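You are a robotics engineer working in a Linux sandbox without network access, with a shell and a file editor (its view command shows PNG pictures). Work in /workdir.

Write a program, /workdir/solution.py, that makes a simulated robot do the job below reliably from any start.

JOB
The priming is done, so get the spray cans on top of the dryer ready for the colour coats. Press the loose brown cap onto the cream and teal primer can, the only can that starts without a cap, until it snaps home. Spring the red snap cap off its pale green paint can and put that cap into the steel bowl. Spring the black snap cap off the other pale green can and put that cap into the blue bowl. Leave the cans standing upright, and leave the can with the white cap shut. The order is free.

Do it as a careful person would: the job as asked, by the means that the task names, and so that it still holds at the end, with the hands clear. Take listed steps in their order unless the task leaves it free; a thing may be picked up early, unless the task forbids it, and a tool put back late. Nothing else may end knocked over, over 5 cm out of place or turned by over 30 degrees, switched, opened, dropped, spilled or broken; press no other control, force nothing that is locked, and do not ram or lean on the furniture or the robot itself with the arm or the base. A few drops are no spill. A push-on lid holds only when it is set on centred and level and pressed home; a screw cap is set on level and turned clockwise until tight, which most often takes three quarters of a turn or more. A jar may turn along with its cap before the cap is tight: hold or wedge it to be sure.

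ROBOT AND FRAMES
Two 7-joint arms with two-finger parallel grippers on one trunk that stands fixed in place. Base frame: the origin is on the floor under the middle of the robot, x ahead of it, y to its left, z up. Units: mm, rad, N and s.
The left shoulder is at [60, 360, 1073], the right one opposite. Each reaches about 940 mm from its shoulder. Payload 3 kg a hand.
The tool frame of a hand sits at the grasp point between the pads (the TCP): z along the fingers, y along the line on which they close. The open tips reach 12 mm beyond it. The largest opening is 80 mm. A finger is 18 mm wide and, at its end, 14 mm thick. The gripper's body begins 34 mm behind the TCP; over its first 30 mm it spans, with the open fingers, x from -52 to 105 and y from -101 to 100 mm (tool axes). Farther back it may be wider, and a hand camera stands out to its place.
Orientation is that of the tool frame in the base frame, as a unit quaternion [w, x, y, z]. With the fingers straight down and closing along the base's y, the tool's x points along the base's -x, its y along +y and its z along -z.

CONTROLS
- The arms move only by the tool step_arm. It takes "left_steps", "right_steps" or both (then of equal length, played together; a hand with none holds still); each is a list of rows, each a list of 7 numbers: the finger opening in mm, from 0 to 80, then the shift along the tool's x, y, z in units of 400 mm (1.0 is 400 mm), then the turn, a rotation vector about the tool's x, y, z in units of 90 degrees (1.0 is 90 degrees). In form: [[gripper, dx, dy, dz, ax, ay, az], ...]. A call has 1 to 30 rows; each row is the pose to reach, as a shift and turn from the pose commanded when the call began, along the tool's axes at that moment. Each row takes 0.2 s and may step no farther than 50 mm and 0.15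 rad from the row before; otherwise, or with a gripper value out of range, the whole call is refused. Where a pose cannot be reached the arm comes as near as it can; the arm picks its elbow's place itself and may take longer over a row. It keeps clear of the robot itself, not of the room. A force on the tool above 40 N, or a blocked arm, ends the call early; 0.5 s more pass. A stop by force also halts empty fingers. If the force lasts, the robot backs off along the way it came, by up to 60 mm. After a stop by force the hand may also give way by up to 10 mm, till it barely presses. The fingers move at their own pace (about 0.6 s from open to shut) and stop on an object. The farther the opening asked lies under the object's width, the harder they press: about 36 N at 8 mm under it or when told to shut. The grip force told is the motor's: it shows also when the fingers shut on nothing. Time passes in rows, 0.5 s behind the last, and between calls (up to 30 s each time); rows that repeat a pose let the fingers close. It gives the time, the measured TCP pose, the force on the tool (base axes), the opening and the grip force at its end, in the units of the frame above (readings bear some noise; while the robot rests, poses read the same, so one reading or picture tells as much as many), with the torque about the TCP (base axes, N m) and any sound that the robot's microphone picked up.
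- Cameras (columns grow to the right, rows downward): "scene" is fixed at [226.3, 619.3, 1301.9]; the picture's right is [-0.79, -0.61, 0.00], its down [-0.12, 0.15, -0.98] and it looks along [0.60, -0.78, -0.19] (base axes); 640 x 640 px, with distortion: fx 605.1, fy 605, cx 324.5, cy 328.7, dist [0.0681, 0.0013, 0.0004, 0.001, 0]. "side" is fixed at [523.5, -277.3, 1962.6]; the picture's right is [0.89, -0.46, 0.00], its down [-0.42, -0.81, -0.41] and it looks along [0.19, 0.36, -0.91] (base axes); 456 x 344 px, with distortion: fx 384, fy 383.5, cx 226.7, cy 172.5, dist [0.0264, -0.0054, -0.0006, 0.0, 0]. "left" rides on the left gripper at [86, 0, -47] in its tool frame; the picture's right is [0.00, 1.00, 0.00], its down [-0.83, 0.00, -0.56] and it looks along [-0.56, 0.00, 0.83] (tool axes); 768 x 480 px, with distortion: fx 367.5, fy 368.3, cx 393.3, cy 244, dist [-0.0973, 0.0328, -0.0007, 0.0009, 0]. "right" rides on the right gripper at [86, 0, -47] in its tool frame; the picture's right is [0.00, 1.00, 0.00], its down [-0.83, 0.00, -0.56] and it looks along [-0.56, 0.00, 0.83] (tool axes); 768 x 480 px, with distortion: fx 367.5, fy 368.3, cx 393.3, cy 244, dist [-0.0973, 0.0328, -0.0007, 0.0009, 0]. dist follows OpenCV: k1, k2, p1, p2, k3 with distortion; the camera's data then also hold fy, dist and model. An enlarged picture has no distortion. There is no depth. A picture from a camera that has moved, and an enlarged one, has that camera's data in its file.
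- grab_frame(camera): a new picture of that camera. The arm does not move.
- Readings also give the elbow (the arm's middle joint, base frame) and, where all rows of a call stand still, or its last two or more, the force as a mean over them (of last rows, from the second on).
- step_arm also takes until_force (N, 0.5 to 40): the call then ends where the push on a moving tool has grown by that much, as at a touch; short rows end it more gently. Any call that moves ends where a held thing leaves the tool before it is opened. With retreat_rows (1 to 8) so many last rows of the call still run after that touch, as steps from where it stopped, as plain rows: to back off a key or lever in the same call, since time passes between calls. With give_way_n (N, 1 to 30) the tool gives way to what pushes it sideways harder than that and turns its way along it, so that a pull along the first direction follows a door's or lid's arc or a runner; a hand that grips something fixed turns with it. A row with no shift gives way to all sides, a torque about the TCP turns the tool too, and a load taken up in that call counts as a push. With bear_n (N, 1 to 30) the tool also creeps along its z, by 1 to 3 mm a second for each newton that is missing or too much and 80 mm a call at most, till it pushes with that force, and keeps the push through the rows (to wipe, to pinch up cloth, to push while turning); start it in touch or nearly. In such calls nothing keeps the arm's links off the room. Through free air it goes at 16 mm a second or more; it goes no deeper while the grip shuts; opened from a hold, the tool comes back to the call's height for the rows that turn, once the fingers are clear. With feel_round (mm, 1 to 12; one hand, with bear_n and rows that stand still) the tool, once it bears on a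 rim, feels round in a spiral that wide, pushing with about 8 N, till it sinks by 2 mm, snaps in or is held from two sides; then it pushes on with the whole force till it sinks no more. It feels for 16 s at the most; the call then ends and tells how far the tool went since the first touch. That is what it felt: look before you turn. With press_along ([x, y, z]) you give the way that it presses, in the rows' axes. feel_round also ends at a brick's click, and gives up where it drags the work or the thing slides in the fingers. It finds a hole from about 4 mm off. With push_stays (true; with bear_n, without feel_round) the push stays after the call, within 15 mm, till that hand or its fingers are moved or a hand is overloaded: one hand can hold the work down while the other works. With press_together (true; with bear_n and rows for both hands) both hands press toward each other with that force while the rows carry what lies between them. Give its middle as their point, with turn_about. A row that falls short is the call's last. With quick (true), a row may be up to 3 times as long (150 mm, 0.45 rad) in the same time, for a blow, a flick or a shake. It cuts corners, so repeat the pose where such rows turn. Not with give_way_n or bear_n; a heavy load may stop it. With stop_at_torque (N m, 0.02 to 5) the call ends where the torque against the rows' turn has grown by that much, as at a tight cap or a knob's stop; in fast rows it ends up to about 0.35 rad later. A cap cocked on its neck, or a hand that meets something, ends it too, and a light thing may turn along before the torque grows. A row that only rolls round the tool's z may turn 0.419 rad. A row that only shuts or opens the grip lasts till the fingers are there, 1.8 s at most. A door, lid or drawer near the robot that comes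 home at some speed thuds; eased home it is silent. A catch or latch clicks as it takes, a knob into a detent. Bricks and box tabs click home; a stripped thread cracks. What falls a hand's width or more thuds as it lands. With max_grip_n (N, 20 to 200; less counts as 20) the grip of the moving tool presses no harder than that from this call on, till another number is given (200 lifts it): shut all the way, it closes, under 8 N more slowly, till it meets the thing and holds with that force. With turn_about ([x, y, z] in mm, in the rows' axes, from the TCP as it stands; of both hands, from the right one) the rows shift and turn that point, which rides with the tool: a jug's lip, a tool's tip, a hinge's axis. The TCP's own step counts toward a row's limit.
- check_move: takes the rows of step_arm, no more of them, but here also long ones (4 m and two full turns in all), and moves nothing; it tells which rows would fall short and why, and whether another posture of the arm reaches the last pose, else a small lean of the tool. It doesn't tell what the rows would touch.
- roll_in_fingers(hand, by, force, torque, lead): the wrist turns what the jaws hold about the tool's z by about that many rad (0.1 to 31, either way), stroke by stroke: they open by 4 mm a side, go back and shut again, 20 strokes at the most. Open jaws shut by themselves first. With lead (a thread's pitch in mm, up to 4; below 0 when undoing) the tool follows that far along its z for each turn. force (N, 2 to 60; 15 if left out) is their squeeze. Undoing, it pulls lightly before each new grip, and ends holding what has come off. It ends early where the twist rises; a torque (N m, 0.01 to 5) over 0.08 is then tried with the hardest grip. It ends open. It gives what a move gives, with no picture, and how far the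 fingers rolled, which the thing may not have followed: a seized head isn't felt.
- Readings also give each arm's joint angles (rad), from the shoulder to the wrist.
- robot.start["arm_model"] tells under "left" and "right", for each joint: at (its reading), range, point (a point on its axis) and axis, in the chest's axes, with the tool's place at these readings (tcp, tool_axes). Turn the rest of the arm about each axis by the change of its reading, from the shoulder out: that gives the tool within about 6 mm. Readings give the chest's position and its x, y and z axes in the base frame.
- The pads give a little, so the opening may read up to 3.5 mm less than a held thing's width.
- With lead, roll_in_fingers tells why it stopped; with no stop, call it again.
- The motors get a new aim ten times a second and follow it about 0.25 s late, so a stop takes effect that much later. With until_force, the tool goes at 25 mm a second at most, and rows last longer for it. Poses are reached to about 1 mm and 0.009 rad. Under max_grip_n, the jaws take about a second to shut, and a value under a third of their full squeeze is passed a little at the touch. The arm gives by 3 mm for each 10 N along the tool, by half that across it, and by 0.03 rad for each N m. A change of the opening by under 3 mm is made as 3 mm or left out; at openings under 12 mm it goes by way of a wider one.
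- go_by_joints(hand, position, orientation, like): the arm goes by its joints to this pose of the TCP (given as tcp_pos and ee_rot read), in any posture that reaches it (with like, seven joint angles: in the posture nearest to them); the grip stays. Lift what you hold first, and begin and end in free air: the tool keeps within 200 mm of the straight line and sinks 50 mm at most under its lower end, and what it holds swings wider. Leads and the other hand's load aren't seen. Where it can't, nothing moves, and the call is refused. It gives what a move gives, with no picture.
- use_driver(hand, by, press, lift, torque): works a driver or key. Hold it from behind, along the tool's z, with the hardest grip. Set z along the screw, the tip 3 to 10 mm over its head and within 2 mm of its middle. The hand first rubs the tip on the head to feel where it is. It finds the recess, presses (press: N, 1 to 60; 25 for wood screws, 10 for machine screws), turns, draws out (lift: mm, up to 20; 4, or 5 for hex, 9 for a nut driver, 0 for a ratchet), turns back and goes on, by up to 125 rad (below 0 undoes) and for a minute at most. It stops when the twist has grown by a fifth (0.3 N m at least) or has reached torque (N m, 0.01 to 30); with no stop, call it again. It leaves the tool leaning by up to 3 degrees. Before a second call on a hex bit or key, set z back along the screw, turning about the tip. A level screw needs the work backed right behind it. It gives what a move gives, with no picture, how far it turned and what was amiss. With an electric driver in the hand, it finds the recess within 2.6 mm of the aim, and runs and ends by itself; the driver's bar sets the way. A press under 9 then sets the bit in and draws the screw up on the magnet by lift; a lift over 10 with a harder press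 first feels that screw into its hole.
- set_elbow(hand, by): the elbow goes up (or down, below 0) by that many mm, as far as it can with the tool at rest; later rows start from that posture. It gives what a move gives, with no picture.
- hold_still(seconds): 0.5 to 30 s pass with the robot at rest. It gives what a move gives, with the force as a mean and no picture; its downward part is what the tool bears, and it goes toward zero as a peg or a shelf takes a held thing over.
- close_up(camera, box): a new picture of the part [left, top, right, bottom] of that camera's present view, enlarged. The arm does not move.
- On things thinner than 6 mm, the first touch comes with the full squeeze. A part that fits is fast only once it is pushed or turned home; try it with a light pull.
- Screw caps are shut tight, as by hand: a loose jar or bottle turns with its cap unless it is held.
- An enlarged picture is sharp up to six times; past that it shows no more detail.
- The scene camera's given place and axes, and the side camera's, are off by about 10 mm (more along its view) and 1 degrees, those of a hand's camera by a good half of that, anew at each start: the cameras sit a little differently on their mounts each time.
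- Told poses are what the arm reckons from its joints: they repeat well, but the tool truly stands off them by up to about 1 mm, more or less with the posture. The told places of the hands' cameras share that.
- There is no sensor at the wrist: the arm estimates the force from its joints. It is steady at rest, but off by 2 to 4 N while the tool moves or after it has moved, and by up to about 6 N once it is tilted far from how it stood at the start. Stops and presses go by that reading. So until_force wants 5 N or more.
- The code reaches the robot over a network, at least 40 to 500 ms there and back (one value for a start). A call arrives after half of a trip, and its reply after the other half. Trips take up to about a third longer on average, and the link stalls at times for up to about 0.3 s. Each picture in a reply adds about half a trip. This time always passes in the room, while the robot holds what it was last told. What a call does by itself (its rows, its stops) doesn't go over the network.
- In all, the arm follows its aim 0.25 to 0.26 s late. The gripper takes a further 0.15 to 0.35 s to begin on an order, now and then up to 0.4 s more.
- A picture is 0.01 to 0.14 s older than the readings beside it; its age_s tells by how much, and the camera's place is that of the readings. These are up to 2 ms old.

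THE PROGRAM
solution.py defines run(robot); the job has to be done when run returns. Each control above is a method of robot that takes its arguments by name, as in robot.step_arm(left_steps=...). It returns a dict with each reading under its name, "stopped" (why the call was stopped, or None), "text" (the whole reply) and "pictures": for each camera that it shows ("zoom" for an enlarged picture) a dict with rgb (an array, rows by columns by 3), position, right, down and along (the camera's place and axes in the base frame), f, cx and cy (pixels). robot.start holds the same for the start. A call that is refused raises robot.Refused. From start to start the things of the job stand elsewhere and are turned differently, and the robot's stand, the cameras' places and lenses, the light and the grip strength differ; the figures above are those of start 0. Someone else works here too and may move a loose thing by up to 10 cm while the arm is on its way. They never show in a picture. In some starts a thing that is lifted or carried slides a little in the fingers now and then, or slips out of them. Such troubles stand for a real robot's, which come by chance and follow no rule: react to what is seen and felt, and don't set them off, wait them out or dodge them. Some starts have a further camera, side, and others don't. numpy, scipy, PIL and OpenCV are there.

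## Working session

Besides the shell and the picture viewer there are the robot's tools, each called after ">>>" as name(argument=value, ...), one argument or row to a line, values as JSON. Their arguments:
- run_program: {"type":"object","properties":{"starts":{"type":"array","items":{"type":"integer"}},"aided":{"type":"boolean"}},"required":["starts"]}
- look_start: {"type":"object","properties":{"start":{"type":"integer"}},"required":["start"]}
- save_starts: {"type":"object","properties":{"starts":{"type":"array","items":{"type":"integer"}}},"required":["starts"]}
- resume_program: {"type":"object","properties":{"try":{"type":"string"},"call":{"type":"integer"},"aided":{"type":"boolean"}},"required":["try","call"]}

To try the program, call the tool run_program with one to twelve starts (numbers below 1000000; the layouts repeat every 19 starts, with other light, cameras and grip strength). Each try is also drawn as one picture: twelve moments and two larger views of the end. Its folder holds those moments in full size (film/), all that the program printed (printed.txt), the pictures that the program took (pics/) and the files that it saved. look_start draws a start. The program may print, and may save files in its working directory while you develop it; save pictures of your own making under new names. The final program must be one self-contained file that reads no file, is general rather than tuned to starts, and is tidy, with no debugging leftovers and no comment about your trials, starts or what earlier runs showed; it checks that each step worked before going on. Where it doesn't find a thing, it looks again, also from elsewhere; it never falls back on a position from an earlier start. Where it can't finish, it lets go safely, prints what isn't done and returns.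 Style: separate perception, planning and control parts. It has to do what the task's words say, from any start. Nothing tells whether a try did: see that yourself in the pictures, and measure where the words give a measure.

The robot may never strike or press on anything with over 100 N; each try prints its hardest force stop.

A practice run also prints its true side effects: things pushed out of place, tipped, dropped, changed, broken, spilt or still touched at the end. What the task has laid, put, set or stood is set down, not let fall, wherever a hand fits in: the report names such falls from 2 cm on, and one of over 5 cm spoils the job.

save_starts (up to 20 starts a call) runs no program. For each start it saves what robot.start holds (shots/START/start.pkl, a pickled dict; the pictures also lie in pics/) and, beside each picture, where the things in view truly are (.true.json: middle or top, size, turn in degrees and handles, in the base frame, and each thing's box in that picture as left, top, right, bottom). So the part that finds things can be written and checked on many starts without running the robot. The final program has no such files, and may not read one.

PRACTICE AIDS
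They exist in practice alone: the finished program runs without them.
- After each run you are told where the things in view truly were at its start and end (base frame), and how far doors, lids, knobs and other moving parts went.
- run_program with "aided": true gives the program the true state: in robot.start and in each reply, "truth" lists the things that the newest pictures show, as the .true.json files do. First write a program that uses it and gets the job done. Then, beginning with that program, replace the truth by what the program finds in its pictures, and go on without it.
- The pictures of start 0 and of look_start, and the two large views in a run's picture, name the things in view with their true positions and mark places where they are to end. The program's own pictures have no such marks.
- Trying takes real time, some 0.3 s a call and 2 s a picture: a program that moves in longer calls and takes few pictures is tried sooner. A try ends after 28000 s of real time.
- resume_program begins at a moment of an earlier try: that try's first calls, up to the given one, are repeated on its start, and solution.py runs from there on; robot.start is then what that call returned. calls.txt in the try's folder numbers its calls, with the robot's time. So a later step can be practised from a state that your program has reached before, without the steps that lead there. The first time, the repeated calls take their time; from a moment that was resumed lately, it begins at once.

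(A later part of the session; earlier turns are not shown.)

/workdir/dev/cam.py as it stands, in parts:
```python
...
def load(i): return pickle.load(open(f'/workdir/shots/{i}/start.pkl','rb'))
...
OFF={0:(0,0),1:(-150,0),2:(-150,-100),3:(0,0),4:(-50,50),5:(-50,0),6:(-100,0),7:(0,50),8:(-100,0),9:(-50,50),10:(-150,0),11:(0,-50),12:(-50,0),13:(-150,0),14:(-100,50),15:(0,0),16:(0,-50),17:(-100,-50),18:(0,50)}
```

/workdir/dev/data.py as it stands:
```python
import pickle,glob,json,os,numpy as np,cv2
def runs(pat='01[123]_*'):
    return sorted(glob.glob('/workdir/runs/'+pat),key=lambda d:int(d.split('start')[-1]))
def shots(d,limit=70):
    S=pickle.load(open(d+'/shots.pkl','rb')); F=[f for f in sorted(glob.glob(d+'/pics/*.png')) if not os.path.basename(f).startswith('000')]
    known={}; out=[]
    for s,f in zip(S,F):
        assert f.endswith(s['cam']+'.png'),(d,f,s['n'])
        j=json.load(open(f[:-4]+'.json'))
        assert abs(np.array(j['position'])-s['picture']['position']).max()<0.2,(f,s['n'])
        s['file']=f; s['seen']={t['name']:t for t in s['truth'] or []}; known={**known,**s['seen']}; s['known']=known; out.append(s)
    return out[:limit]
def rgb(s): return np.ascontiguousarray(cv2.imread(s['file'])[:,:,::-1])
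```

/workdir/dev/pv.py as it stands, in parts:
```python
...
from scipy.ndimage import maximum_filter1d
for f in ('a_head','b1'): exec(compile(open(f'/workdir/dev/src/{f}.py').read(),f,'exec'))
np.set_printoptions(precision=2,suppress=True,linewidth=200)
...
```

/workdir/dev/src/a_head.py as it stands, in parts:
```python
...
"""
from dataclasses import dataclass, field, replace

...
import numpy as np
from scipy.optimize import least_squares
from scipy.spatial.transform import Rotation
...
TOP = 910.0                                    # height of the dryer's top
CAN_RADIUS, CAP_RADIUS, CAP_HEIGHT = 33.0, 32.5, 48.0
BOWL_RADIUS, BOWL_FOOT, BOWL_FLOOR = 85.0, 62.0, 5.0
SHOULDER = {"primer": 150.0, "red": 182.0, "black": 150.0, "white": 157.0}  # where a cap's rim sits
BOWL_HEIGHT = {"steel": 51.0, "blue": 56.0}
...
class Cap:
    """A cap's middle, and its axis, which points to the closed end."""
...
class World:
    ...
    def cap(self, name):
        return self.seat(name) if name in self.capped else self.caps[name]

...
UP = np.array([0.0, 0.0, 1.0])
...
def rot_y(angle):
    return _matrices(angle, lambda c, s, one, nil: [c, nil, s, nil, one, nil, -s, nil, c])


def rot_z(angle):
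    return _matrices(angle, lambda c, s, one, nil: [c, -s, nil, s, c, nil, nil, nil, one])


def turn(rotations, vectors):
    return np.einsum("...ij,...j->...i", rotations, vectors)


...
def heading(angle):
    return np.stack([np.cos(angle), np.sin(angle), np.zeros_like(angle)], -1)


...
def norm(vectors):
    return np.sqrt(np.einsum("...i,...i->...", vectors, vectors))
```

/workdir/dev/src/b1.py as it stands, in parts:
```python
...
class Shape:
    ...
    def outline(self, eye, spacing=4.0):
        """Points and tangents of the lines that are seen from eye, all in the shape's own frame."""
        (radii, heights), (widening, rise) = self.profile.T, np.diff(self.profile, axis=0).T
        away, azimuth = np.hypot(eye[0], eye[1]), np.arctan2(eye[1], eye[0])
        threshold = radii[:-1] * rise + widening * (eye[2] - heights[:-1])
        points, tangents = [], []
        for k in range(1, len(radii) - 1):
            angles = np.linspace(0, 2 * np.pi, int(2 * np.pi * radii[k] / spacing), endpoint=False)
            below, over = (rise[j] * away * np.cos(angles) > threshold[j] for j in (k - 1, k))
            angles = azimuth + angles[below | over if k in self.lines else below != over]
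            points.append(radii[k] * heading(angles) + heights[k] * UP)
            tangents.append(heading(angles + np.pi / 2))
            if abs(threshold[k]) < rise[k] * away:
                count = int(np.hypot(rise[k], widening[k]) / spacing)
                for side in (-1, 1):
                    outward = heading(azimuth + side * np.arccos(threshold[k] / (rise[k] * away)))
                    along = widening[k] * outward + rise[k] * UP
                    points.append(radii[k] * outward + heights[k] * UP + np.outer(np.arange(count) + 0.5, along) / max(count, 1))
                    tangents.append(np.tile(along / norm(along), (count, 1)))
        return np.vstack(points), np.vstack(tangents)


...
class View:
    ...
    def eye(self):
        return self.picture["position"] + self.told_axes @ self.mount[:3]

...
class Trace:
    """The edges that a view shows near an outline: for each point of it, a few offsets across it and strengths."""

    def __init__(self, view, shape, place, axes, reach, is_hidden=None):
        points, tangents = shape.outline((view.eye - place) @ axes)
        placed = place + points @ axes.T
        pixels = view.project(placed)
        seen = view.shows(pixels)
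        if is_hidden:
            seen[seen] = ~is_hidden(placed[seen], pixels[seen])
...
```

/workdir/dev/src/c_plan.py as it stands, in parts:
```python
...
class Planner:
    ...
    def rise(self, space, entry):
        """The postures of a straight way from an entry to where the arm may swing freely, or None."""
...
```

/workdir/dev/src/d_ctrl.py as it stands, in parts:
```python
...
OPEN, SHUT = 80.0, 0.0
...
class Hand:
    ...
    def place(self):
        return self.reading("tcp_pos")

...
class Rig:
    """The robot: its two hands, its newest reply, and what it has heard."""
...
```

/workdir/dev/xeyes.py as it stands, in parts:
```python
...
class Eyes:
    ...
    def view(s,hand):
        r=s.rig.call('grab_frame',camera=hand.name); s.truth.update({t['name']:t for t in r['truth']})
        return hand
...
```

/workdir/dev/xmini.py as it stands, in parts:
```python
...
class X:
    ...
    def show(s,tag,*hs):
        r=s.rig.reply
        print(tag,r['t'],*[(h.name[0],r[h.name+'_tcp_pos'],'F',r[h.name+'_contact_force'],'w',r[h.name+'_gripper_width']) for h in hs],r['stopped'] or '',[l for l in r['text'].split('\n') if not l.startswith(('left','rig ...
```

View /tmp/a.png

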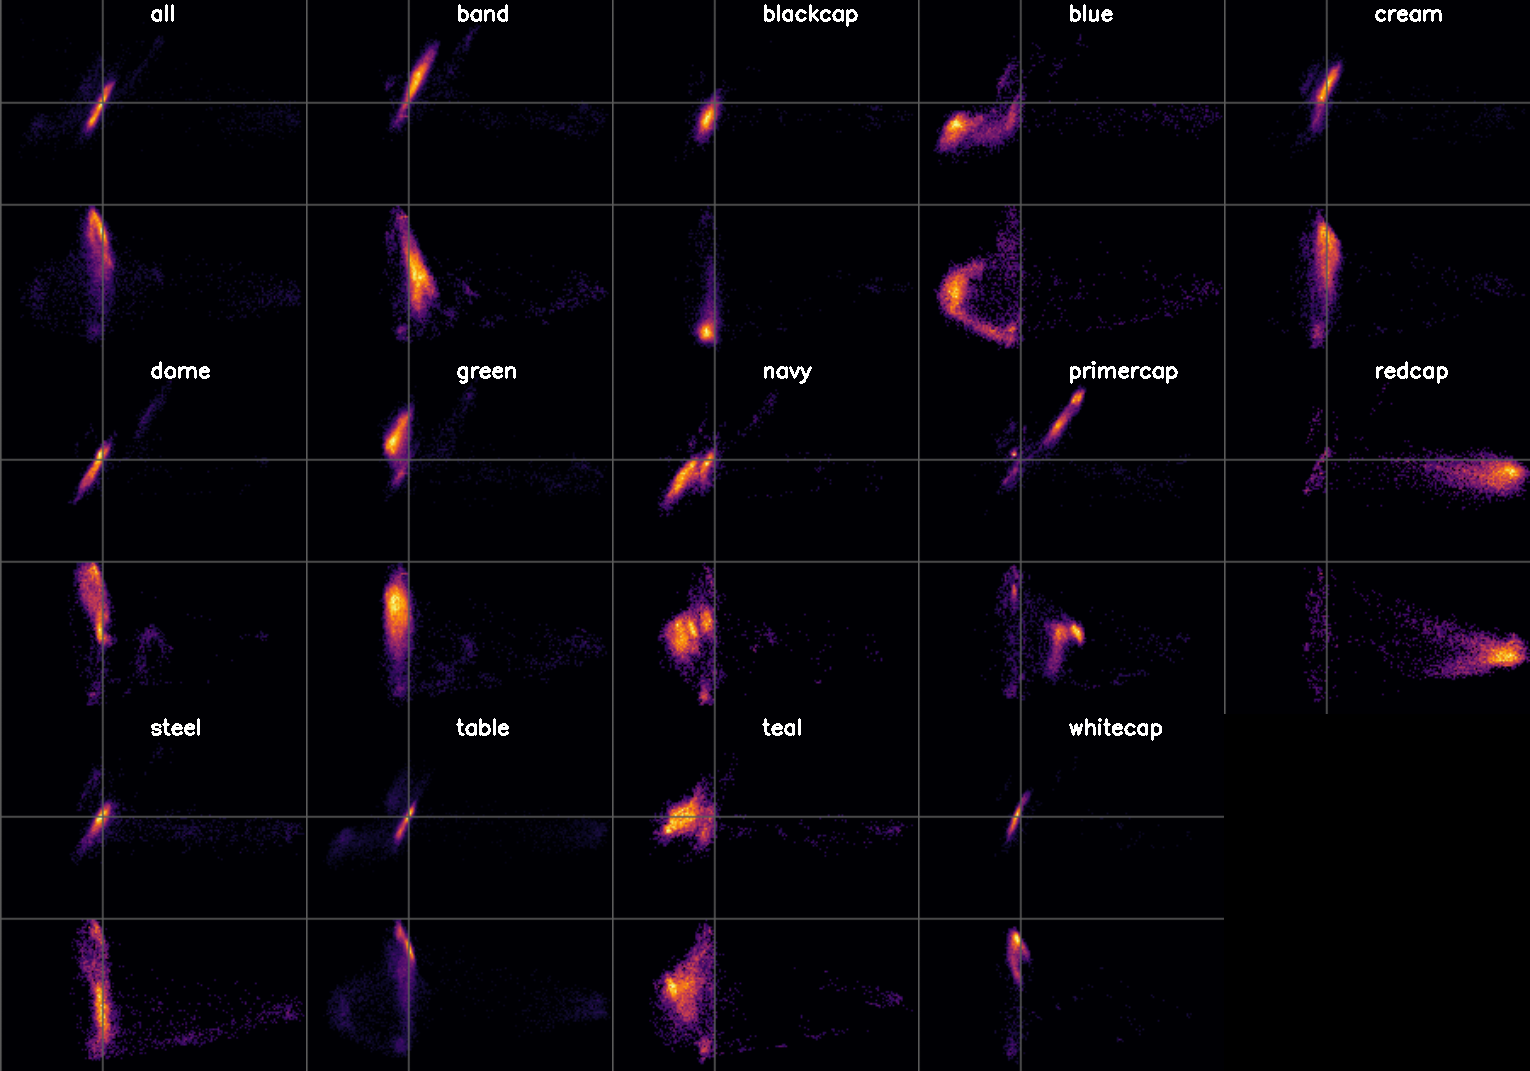

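```bash
cd /workdir && rm dev/src/b1.py.bak 2>/dev/null; mv dev/src/b1.py dev/b1.py && sed -i "s#for f in ('a_head','b1'): exec(compile(open(f'/workdir/dev/src/{f}.py')#for f in ('src/a_head','b1'): exec(compile(open(f'/workdir/dev/{f}.py')#" dev/pv.py && sed -i 's/^from scipy.optimize import least_squares/from scipy.ndimage import maximum_filter1d/' dev/src/a_head.py && cat > dev/src/b_see.py <<'E'
# ======================================================================================
# Perception
# ======================================================================================

# Colours as ranges of log brightness, tint (green to red) and warmth (blue to yellow), against the dryer's white.
ANY = (-9.0, 9.0)
COLOURS = {
    "red": (ANY, (0.45, 9.0), ANY),
    "brown": ((-1.9, 0.1), (0.11, 0.42), (0.06, 9.0)),
    "black": ((-9.0, -1.25), (-0.09, 0.09), ANY),
    "green": ((-1.5, 9.0), (-0.3, -0.065), (0.0, 9.0)),
    "teal": ((-9.0, -0.1), (-9.0, -0.09), (-9.0, 0.13)),
    "blue": (ANY, (-9.0, -0.15), (-9.0, 0.0)),
    "cream": ((-1.1, 9.0), (-0.09, -0.005), (0.0, 9.0)),
    "drab": ((-9.0, -0.25), (-0.06, 0.08), (0.02, 9.0)),
    "grey": ((-9.0, -0.3), (-0.05, 0.07), ANY),
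    "white": ((-0.7, 9.0), (-0.05, 0.05), ANY),
}
COLOUR_BLUR = np.array([0.3, 0.04, 0.08])
CAP_COLOUR = {"red": "red", "black": "black", "primer": "brown"}
FAINT_EDGE = 0.012             # change of the log brightness per pixel at which an edge counts half


class Wires:
    """A shape that is known by some of its edges, each a list of corners."""

    def __init__(self, edges, spacing):
        points, tangents = [], []
        for edge in edges:
            for corner, along in zip(edge, np.diff(edge, axis=0)):
                count = max(round(norm(along) / spacing), 1)
                points.append(corner + np.outer(np.arange(count) + 0.5, along / count))
                tangents.append(np.tile(along / norm(along), (count, 1)))
        self.wires = np.vstack(points), np.vstack(tangents)
        self.skin, self.colours = None, ()

    def outline(self, eye):
        return self.wires


class Shape:
    """A body of revolution. Its profile lists, from the bottom up, radius, height and the colour from there on.
    Where the colour changes, a line shows. A hollow shape has no lid, and its rim is always in sight."""

    def __init__(self, profile, hollow=False):
        profile = [(0, profile[0][1], profile[0][2] if hollow else None), *profile, (0, profile[-1][1], None)]
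        self.radii, self.heights = np.array([point[:2] for point in profile], float).T
        self.widening, self.rise = np.diff(self.radii), np.diff(self.heights)
        self.bands, self.hollow = [point[2] for point in profile], hollow
        self.skin, self.normals, self.colours = self._skin()
        self.wires = self._ring(-2, np.linspace(0, 2 * np.pi, 40, endpoint=False)) if hollow else None

    def _skin(self, spacing=13.0):
        points, normals, colours = [], [], []
        for k, length in enumerate(np.hypot(self.widening, self.rise)[:-1 if self.hollow else None]):
            count = round(length / spacing)
            for share in (np.arange(count) + 0.5) / max(count, 1):
                radius = self.radii[k] + share * self.widening[k]
                outward = heading(np.linspace(0, 2 * np.pi, int(2 * np.pi * radius / spacing) + 1, endpoint=False))
                points.append(radius * outward + (self.heights[k] + share * self.rise[k]) * UP)
                normals.append((self.rise[k] * outward - self.widening[k] * UP) / length)
                colours += [self.bands[k] or ""] * len(outward)
        return np.vstack(points), np.vstack(normals), np.array(colours)

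    def _ring(self, k, angles):
        return self.radii[k] * heading(angles) + self.heights[k] * UP, heading(angles + np.pi / 2)

    def outline(self, eye, spacing=4.0):
        """Points and tangents of the lines that are seen from eye, all in the shape's own frame."""
        leaning = self.rise * np.hypot(eye[0], eye[1])
        threshold = self.radii[:-1] * self.rise + self.widening * (eye[2] - self.heights[:-1])
        azimuth, lines = np.arctan2(eye[1], eye[0]), []
        for k in range(1, len(self.rise)):
            angles = np.linspace(0, 2 * np.pi, int(2 * np.pi * self.radii[k] / spacing), endpoint=False)
            below, over = (leaning[j] * np.cos(angles) > threshold[j] for j in (k - 1, k))
            shown = below | over if self.bands[k] != self.bands[k - 1] else below != over
            lines.append(self._ring(k, azimuth + angles[shown]))
            count = round(self.rise[k] / spacing)
            for side in (-1, 1) if count and abs(threshold[k]) < leaning[k] else ():
                outward = heading(azimuth + side * np.arccos(threshold[k] / leaning[k]))
                along = self.widening[k] * outward + self.rise[k] * UP
                foot = self.radii[k] * outward + self.heights[k] * UP
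                lines.append((foot + np.outer(np.arange(count) + 0.5, along / count),
                              np.tile(along / norm(along), (count, 1))))
        return tuple(np.vstack(part) for part in zip(*lines))


def cap_profile(name, rim):
    colour = CAP_COLOUR[name]
    return [(CAP_RADIUS, rim, colour), (31.5, rim + CAP_HEIGHT - 3.5, colour), (29.3, rim + CAP_HEIGHT, colour)]


@cache
def cap_shape(name):
    return Shape(cap_profile(name, -CAP_HEIGHT / 2))


@cache
def can_shape(name, capped):
    shoulder = SHOULDER[name]
    if name == "white":
        return Shape([(29, 0, None), (29, 68, "teal"), (29, shoulder, "white"), (28, shoulder + CAP_HEIGHT, "white")])
    body, band = ("cream", "teal") if name == "primer" else ("green", "drab")
    label = [(CAN_RADIUS, 0, body), (CAN_RADIUS, 26, band), (CAN_RADIUS, 65, body)]
    dome = [(33, 0), (30, 3), (25.5, 14.5), (15, 25), (14.8, 27.5), (6.7, 27.5), (6.7, 44)]
    return Shape(label + (cap_profile(name, shoulder) if capped else [(r, shoulder + z, None) for r, z in dome]))


@cache
def bowl_shape(name):
    return Shape([(68, 0, "blue" if name == "blue" else "grey"), (BOWL_RADIUS, BOWL_HEIGHT[name], None)], hollow=True)


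DRYER_EDGES = Wires([[(610, 0, TOP), (0, 0, TOP), (0, 655, TOP), (610, 655, TOP), (610, 0, TOP)],
                     [(610, 0, TOP), (650, 0, 1015), (650, 655, 1015), (610, 655, TOP)]], 20.0)
PAD_EDGES = Wires([np.array([(9, 40, 9), (9, 48.6, 9), (9, 48.6, -5.8), (-9, 48.6, -5.8), (-9, 40, -5.8), (-9, 40, 0)])
                   * [1, side, 1] for side in (-1, 1)], 1.5)
FINGER_BALLS = [(0, 6, 3, 13), (0, 8, -6, 13), (0, 17, -16, 14), (0, 26, -26, 15)]      # y counts from the pad's face


@dataclass
class Body:
    """A shape at a pose; once it has been judged, also how well it matches and how much of it was in sight."""
    shape: object
    place: np.ndarray
    axes: np.ndarray = field(default_factory=lambda: np.eye(3))
    match: float = 0.0
    seen: float = 0.0

    def moved(self, twist):
        return Body(self.shape, self.place + twist[:3], Rotation.from_rotvec(twist[3:]).as_matrix() @ self.axes)

    def placed(self, points):
        return self.place + points @ self.axes.T

    def balls(self):
        return self.placed(self.shape.skin - 4 * self.shape.normals), np.full(len(self.shape.skin), 10.0)


def cap_body(name, cap):
    axes = rot_z(np.arctan2(cap.axis[1], cap.axis[0])) @ rot_y(np.arccos(cap.axis[2].clip(-1, 1)))
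    return Body(cap_shape(name), cap.middle, axes)


@dataclass
class Camera:
    """What is learnt about a hand's camera: its shift and turn from the place that is told, and its white."""
    mount: np.ndarray = field(default_factory=lambda: np.zeros(6))
    white: np.ndarray = None


class View:
    """A hand camera's picture, with that hand's state and the balls of the robot that may be in the way."""

    def __init__(self, picture, camera, hand, balls):
        self.picture, self.camera, self.hand = picture, camera, hand
        self.place, self.axes = hand.place, hand.axes
        self.told_axes = np.column_stack([picture[key] for key in ("right", "down", "along")])
        self.size = np.array(picture["rgb"].shape[1::-1])
        self.rgb = cv2.GaussianBlur(picture["rgb"].astype(np.float32), (0, 0), 0.8)
        self.shades = np.log(self.rgb + 25)
        self.robot_balls = balls

    @property
    def eye(self):
        return self.picture["position"] + self.told_axes @ self.camera.mount[:3]

    def project(self, points, nudge=0.0):
        """Pixels of points; nudge is added to the mount. Points behind the camera get pixels far outside."""
        picture, mount = self.picture, self.camera.mount + nudge
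        own = (points - picture["position"]) @ self.told_axes - mount[:3]
        own = own @ Rotation.from_rotvec(mount[3:]).as_matrix()
        x, y = (np.where(own[..., 2] > 20, own[..., k] / own[..., 2].clip(20), 9).clip(-9, 9) for k in (0, 1))
        (k1, k2, p1, p2, k3), r2 = picture["dist"], np.minimum(x * x + y * y, 2.5)
        radial = 1 + r2 * (k1 + r2 * (k2 + r2 * k3))
        return np.stack([picture["cx"] + picture["f"] * (x * radial + 2 * p1 * x * y + p2 * (r2 + 2 * x * x)),
                         picture["cy"] + picture["fy"] * (y * radial + 2 * p2 * x * y + p1 * (r2 + 2 * y * y))], -1)

    def shows(self, pixels):
        return ((pixels > 3) & (pixels < self.size - 4)).all(-1)

    def at(self, image, pixels):
        columns, rows = np.moveaxis((pixels + 0.5).clip(0, self.size - 1).astype(int), -1, 0)
        return image[rows, columns]

    def directions(self, points, tangents, pixels):
        along = self.project(points + 0.1 * tangents) - pixels
        return along / (norm(along)[..., None] + 1e-9)

    def depths(self, middles, radii):
        """A picture of how far off these balls are."""
        image = np.full(self.size[::-1], 1e4, np.float32)
        pixels, distances = self.project(middles), norm(middles - self.eye)
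        sizes = self.picture["f"] * radii / np.maximum((middles - self.eye) @ self.told_axes[:, 2], radii)
        for k in np.argsort(-distances):
            cv2.circle(image, pixels[k].astype(int).tolist(), int(sizes[k]) + 1, float(distances[k]), -1)
        return image

    @cached_property
    def colouring(self):
        red, green, blue = np.moveaxis(np.log(self.rgb * 170 / self.camera.white + 25) - np.log(195), -1, 0)
        return np.stack([(red + green + blue) / 3, red - 1.5 * green + 0.5 * blue, green - blue], -1)

    @cached_property
    def slopes(self):
        return np.stack(np.gradient(cv2.GaussianBlur(self.shades.mean(-1), (0, 0), 2.0))[::-1], -1)


@dataclass
class Sight:
    """A view as it serves to look for one thing: with a picture of how far off all that could hide it is."""
    view: View
    cover: np.ndarray = None

    def shows(self, points, pixels):
        shown = self.view.shows(pixels)
        return shown if self.cover is None else shown & (self.view.at(self.cover, pixels) > norm(points - self.view.eye))

    def colour_match(self, body, shifts):
        """For the body at each of these shifts: how many points of its skin show their colour, and how many show."""
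        shape = body.shape
        matching, shown = np.zeros((2, len(shifts)))
        for colour in filter(None, set(shape.colours)):
            part = shape.colours == colour
            points = body.placed(shape.skin[part]) + shifts[:, None]
            to_eye, pixels = self.view.eye - points, self.view.project(points)
            facing = (to_eye * (shape.normals[part] @ body.axes.T)).sum(-1) > 0.2 * norm(to_eye)
            visible = self.shows(points, pixels) & (facing | shape.hollow)
            found, (low, high) = self.view.at(self.view.colouring, pixels), np.transpose(COLOURS[colour])
            likeness = (np.minimum(found - low, high - found) / COLOUR_BLUR + 0.5).clip(0, 1).prod(-1)
            matching += (likeness * visible).sum(-1)
            shown += visible.sum(-1)
        return matching, shown

    def wire_match(self, body, shifts):
        """The same for the points of its wires and the edges along them."""
        points = body.placed(body.shape.wires[0]) + shifts[:, None]
        pixels = self.view.project(points)
        along = self.view.directions(points, body.shape.wires[1] @ body.axes.T, pixels)
        slope, visible = self.view.at(self.view.slopes, pixels), self.shows(points, pixels)
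        across, lengthwise = (along[..., ::-1] * [1, -1] * slope).sum(-1) ** 2, (along * slope).sum(-1) ** 2
        return (across / (across + 6 * lengthwise + FAINT_EDGE ** 2) * visible).sum(-1), visible.sum(-1)


class Trace:
    """The edges that are in sight near a body's outline: for each of its points, a few offsets and strengths."""

    def __init__(self, sight, body, reach):
        self.view = view = sight.view
        points, tangents = body.shape.outline((view.eye - body.place) @ body.axes)
        pixels = view.project(body.placed(points))
        shown = sight.shows(body.placed(points), pixels)
        self.points, self.pixels, self.seen = points[shown], pixels[shown], shown.mean()
        along = view.directions(body.placed(self.points), tangents[shown] @ body.axes.T, self.pixels)
        self.normals = along[:, ::-1] * [1, -1]
        scale = view.picture["f"] / norm(body.placed(self.points) - view.eye)
        self.slack = 0.8 + 0.45 * scale
        self.offsets, self.strengths = np.zeros((2, 0, 6))
        if shown.any():
            self._find_edges(along, int(min(reach * scale.max(), 70)) + 5)

    def _find_edges(self, along, span):
        steps = np.arange(-span, span + 1.0)
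        lines = self.pixels[:, None] + steps[:, None] * self.normals[:, None]
        left, middle, right = (cv2.remap(self.view.shades, (lines + side * along[:, None]).astype(np.float32), None,
                                         cv2.INTER_LINEAR, borderMode=cv2.BORDER_REPLICATE) for side in (-2, 0, 2))
        across = (np.gradient((left + middle + right) / 3, axis=1) ** 2).mean(-1)
        lengthwise = (((right - left) / 4) ** 2).mean(-1)
        strengths = across / (0.6 * across + 0.4 * maximum_filter1d(across, 7) + 3 * lengthwise + FAINT_EDGE ** 2)
        before, peak, after = np.sqrt([across[:, :-2], across[:, 1:-1], across[:, 2:]])
        strengths = strengths[:, 1:-1] * (peak > before) * (peak >= after) * self.view.shows(lines[:, 1:-1])
        offsets = steps[1:-1] + ((after - before) / (2 * abs(2 * peak - before - after) + 1e-9)).clip(-0.5, 0.5)
        best = np.argsort(0.3 * abs(steps[1:-1]) / span - strengths, 1)[:, :6]
        self.offsets, self.strengths = np.take_along_axis(offsets, best, 1), np.take_along_axis(strengths, best, 1)

    def shifts(self, body, nudge=0.0):
        """How far the outline's points move across it when the body is put there."""
        return ((self.view.project(body.placed(self.points), nudge) - self.pixels) * self.normals).sum(-1)


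def fit_edges(traces, shifts, count, search):
    """The values that bring the outlines onto edges, and the share of them that then lies on edges.
    shifts(values) tells how each outline moves. The values, count of them, are expected to be about 1 in size."""
    offsets, strengths, slack = (np.concatenate([getattr(trace, part) for trace in traces])
                                 for part in ("offsets", "strengths", "slack"))
    values, rng = np.zeros(count), np.random.default_rng(0)
    if len(slack) < 8:
        return values, 0.0

    def pulls(misses, widths, points=slice(None)):
        return strengths[points] * np.exp(-0.5 * (misses / widths[points, None]) ** 2)

    rest = np.concatenate(shifts(values))
    slopes = np.column_stack([(np.concatenate(shifts(step)) - rest) / 0.05 for step in 0.05 * np.eye(count)])
    some = rng.permutation(len(slack))[:250]
    for spread in (1.0, 0.4, 0.15) * search:
        trials = values + spread * rng.normal(size=(60 * count ** 2, count))
        trials[0] = values
        misses = offsets[some] - (rest[some] + trials @ slopes[some].T)[..., None]
        support = pulls(misses, slack + 0.1 * spread * norm(slopes), some).max(-1).mean(-1)
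        values = trials[(support * np.exp(-0.02 * norm(trials) ** 2)).argmax()]
    for widening in (1.5, 1.0) if search else (4.0, 3.0, 2.5, 2.0, 1.5, 1.0, 1.0, 1.0):
        misses = offsets - np.concatenate(shifts(values))[:, None]
        pull = pulls(misses, slack * widening)
        miss = np.take_along_axis(misses, pull.argmax(1)[:, None], 1)[:, 0]
        weighted = slopes.T * (0.2 * pull.max(1) / slack ** 2)
        values = values + np.linalg.solve(weighted @ slopes + np.eye(count), weighted @ miss - values)
    return values, pulls(offsets - np.concatenate(shifts(values))[:, None], slack).max(1).mean()


def freedom(shifts, turns=()):
    """The twists by which a body may be off, from vectors of shift and of turn."""
    return np.array([[*shift, 0, 0, 0] for shift in shifts] + [[0, 0, 0, *axis] for axis in turns], float)


STANDING = freedom([(5, 0, 0), (0, 5, 0)])
LYING = freedom([(5, 0, 0), (0, 5, 0)], [0.15 * UP])
TUMBLED = freedom(5 * np.eye(3), 0.25 * np.eye(3)[:2])
DRYER_FREEDOM = freedom([(8, 0, 0), (0, 8, 0)], [0.015 * UP])


def judge(body, sights, twists):
    """The body as it best fits the edges near where it is said to be, with its match by edges and colours."""
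    for share in (1.0, 0.3):
        traces = [Trace(sight, body, 3 * share * norm(twists[:, :3]).max()) for sight in sights]
        values, support = fit_edges(traces, lambda v: [t.shifts(body.moved(share * v @ twists)) for t in traces],
                                    len(twists), search=True)
        body = body.moved(share * values @ twists)
    matching, shown = np.sum([sight.colour_match(body, np.zeros((1, 3))) for sight in sights], (0, 2))
    colour = (matching + 0.4 * 5) / (shown + 5)
    return replace(body, match=np.sqrt(support * colour), seen=sum(trace.seen for trace in traces))


def likely_bodies(bodies, shifts, sights, count):
    """Of these bodies at these shifts the few that match best at a glance, no two of them close together."""
    scores = np.ones((len(bodies), len(shifts)))
    for body, score in zip(bodies, scores):
        for match in [Sight.colour_match] * (body.shape.skin is not None) + [Sight.wire_match] * bool(body.shape.wires):
            matching, shown = np.sum([match(sight, body, shifts) for sight in sights], 0)
            score *= matching / (shown + 0.25 * shown.max() + 1)
    likely = []
    while len(likely) < count and scores.max(initial=0) > 0.02:
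        body, shift = np.unravel_index(scores.argmax(), scores.shape)
        likely.append(replace(bodies[body], place=bodies[body].place + shifts[shift]))
        scores[:, norm(shifts - shifts[shift]) < 18] = 0
    return likely


def grid(low, high, step):
    """Points on a level grid."""
    return np.mgrid[low[0]:high[0]:step, low[1]:high[1]:step, 0:1].reshape(3, -1).T.astype(float)


def best_match(bodies):
    return max(bodies, key=lambda body: body.match * min(1.0, 0.4 + 1.5 * body.seen), default=None)
E
cat > dev/po.py <<'E'
import sys,time; sys.path.insert(0,'/workdir/dev')
from data import *
from cam import OFF
from functools import cache,cached_property
for f in ('a_head','b_see','c_plan','d_ctrl'): exec(compile(open(f'/workdir/dev/src/{f}.py').read(),f,'exec'))
np.set_printoptions(precision=1,suppress=True,linewidth=200)
I=np.eye(3); M=pickle.load(open('/workdir/dev/mounts.pkl','rb'))
TN={'primer':'primer can','red':'red paint can','black':'black paint can','steel':'dog food bowl','blue':'dog water bowl'}
def num(d): return int(d.split('start')[-1])
class FakeRobot:
    class Refused(Exception): pass
    def __init__(s,i): s.start=pickle.load(open(f'/workdir/shots/{i}/start.pkl','rb'))
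    def grab_frame(s,camera): return {'text':'','pictures':{camera:{**s.shot['picture'],'rgb':rgb(s.shot)}}}
    def hold_still(s,seconds): return {**s.shot['reply'],'text':''}
def setshot(rig,s,believed=True):
    r=dict(s['reply']); h=s['cam']; p=s['picture']
    A=np.column_stack([p[k] for k in ('right','down','along')])@np.array([[0,1,0],[-np.cos(.594),0,-np.sin(.594)],[-np.sin(.594),0,np.cos(.594)]])
    st=rig.robot.start; q=st['pictures'][h]; A0=Rotation.from_quat(np.roll(st[h+'_ee_rot'],-1)).as_matrix()
    A=np.column_stack([p[k] for k in ('right','down','along')])@np.column_stack([q[k] for k in ('right','down','along')]).T@A0
    r[h+'_tcp_pos']=p['position']-A@((q['position']-np.array(st[h+'_tcp_pos']))@A0); r[h+'_ee_rot']=np.roll(Rotation.from_matrix(A).as_quat(),1)
    s['reply']=rig.reply=r; rig.robot.shot=s
    for n,hand in rig.hands.items():
        hand.cap_name,g=s['grasp'][n]; hand.grasp=g and Cap(*g); hand.opening=SHUT if r[n+'_gripper_width']<75 else OPEN
    return rig.hands[h]
def overlay(v,bodies,z=1,box=None,gam=0.8):
    im=(255*(v.picture['rgb'][:,:,::-1]/255.)**gam).astype(np.uint8); x0,y0=0,0
    if box: x0,y0,x1,y1=box; im=im[y0:y1,x0:x1]
    im=cv2.resize(im,None,fx=z,fy=z,interpolation=cv2.INTER_CUBIC)
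    for b in bodies:
        p,_=b.shape.outline((v.eye-b.place)@b.axes)
        for u in v.project(b.placed(p)):
            u=(u-[x0,y0]+0.5)*z-0.5
            if abs(u).max()<5000: cv2.circle(im,tuple(np.round(u*16).astype(int).tolist()),18,(255,0,255),-1,cv2.LINE_AA,4)
    return im
def tile(ims,cols,f='/tmp/a.png'):
    while len(ims)%cols: ims.append(ims[0]*0)
    cv2.imwrite(f,np.vstack([np.hstack(ims[i:i+cols]) for i in range(0,len(ims),cols)]))
E
sed -i 's/^from dataclasses import dataclass, field, replace/from dataclasses import dataclass, field, replace\nfrom functools import cache, cached_property/' dev/src/a_head.py
cat > /tmp/t.py <<'E'
exec(open('/workdir/dev/po.py').read())
V=[]
for d in runs():
    rig=Rig(FakeRobot(num(d)))
    for s in shots(d)[:8]:
        h=setshot(rig,s); v=View({**s['picture'],'rgb':rgb(s)},Camera(M[d][h.name]),h,None); v.off=np.array([*OFF[num(d)],0])+[500,-370,0]; v.rgb=None; V.append(v)
def opt(p,mk,place,steps,V):
    def score():
        w=mk(p); T=[Trace(Sight(v),Body(w,*place(v)),1) for v in V]
        return np.mean(np.concatenate([(t.strengths*np.exp(-.5*(t.offsets/t.slack[:,None]*1.3)**2)).max(1) for t in T]))
    best=score(); print(best)
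    for st in steps:
        for k in range(len(p)):
            for sg in (1,-1):
                while True:
                    p[k]+=sg*st; sc=score()
                    if sc>best+1e-4: best=sc
                    else: p[k]-=sg*st; break
    print(best,np.round(p,2).tolist())
opt([9.,40,48.6,9,-5.8,-9,40],lambda p:Wires([np.array([(p[0],p[1],p[3]),(p[0],p[2],p[3]),(p[0],p[2],p[4]),(p[5],p[2],p[4]),(p[5],p[6],p[4]),(p[5],p[6],0)])*[1,s,1] for s in(-1,1)],1.5),lambda v:(v.place,v.axes),(.3,.1),V[::2])
ims=[overlay(v,[Body(DRYER_EDGES,v.off),Body(PAD_EDGES,v.place,v.axes)]) for v in (V[2],V[5],V[60],V[63])]
tile(ims,2)
E
OMP_NUM_THREADS=1 python /tmp/t.py
```

```text
0.41714182726665927
0.45623647595525846 [9.3, 40.3, 48.6, 9.0, -5.2, -9.0, 40.0]
```

View /tmp/a.png

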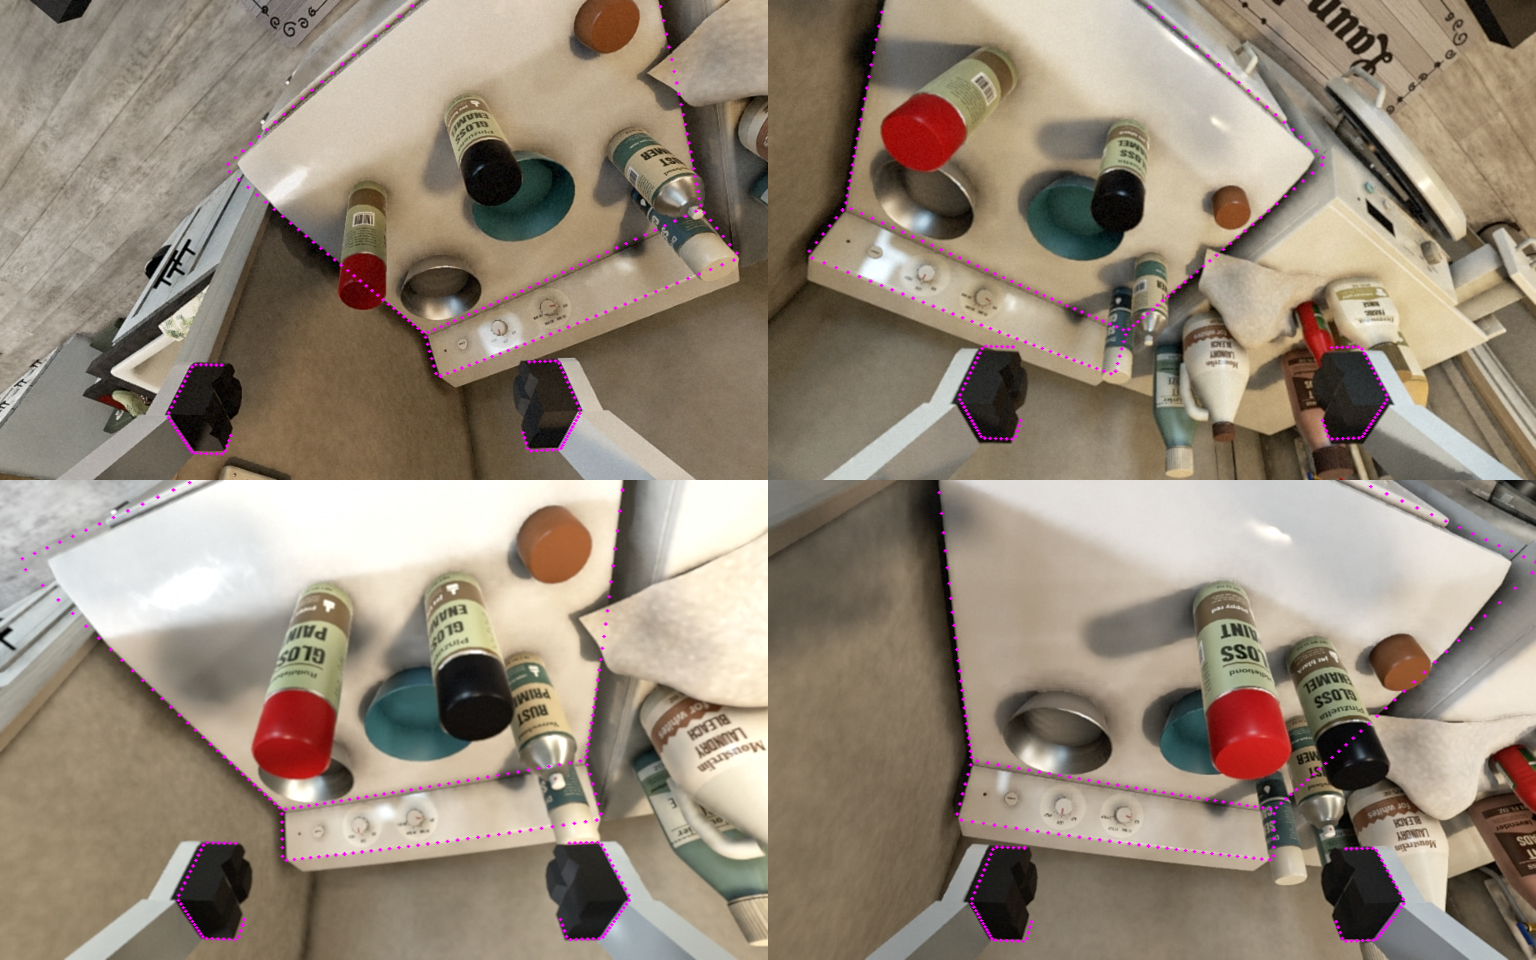

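```bash
cd /workdir && cat > /tmp/t2.py <<'E'
src=open('/tmp/t.py').read().split("opt([9.")[0]; exec(src)
def mk(p):
    f,r,l,c,tx,tz,bx,cr,cl=p
    return Wires([[(c,r,TOP),(f,r,TOP),(f,l,TOP),(c,l,TOP),(c,r,TOP)],[(c,cr,TOP),(tx,cr,tz),(bx,cr,tz),(bx,cl,tz),(tx,cl,tz),(c,cl,TOP)],[(tx,cr,tz),(tx,cl,tz)]],20.)
opt([10.,3,648,612,650,1015,705,3,648],mk,lambda v:(v.off,I),(4,2,1),V[::3])
# pads: per-camera shift, then shape
p=[9.,40,48.6,9,-5.6,-9,40]
mkp=lambda p:Wires([np.array([(p[0],p[1],p[3]),(p[0],p[2],p[3]),(p[0],p[2],p[4]),(p[5],p[2],p[4]),(p[5],p[6],p[4]),(p[5],p[6],0)])*[1,s,1] for s in(-1,1)],1.5)
for it in range(3):
    W=mkp(p); D=[]
    for k in range(0,len(V),8):
        for h in ('left','right'):
            vs=[v for v in V[k:k+8] if v.hand.name==h]; T=[(Trace(Sight(v),Body(W,v.place,v.axes),4),v) for v in vs]
            x,su=fit_edges([t for t,v in T],lambda x:[t.shifts(Body(W,v.place+v.axes@(2*x),v.axes)) for t,v in T],3,True); D.append([*(2*x),su])
            for v in vs: v.dx=2*x
    D=np.array(D); print('mean',D.mean(0).round(2).tolist(),'sd',D.std(0).round(2).tolist()); m=D.mean(0)[:3]
    for k,j in ((0,0),(5,0),(3,2),(4,2)): p[k]+=m[j]
    opt(p,mkp,lambda v:(v.place+v.axes@(v.dx-m*[1,0,1]),v.axes),(.2,.1),V[::3])
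E
OMP_NUM_THREADS=1 python /tmp/t2.py
```

```text
0.206679264750705
0.41021437196784827 [4.0, 0.0, 655.0, 615.0, 657.0, 1015.0, 685.0, 3.0, 654.0]
mean [0.78, -0.18, -0.19, 0.89] sd [0.75, 0.86, 0.6, 0.04]
0.888100049431231
0.9197289753852174 [9.88, 39.1, 48.6, 8.51, -5.69, -8.62, 40.2]
mean [0.06, -0.18, 0.0, 0.9] sd [0.74, 0.86, 0.61, 0.04]
0.9226579937517175
0.9243024233644991 [9.94, 38.9, 48.6, 8.42, -5.68, -8.66, 40.2]
mean [0.05, -0.18, 0.02, 0.9] sd [0.74, 0.86, 0.62, 0.03]
0.925175632809654
0.925175632809654 [9.99, 38.9, 48.6, 8.44, -5.66, -8.61, 40.2]
```

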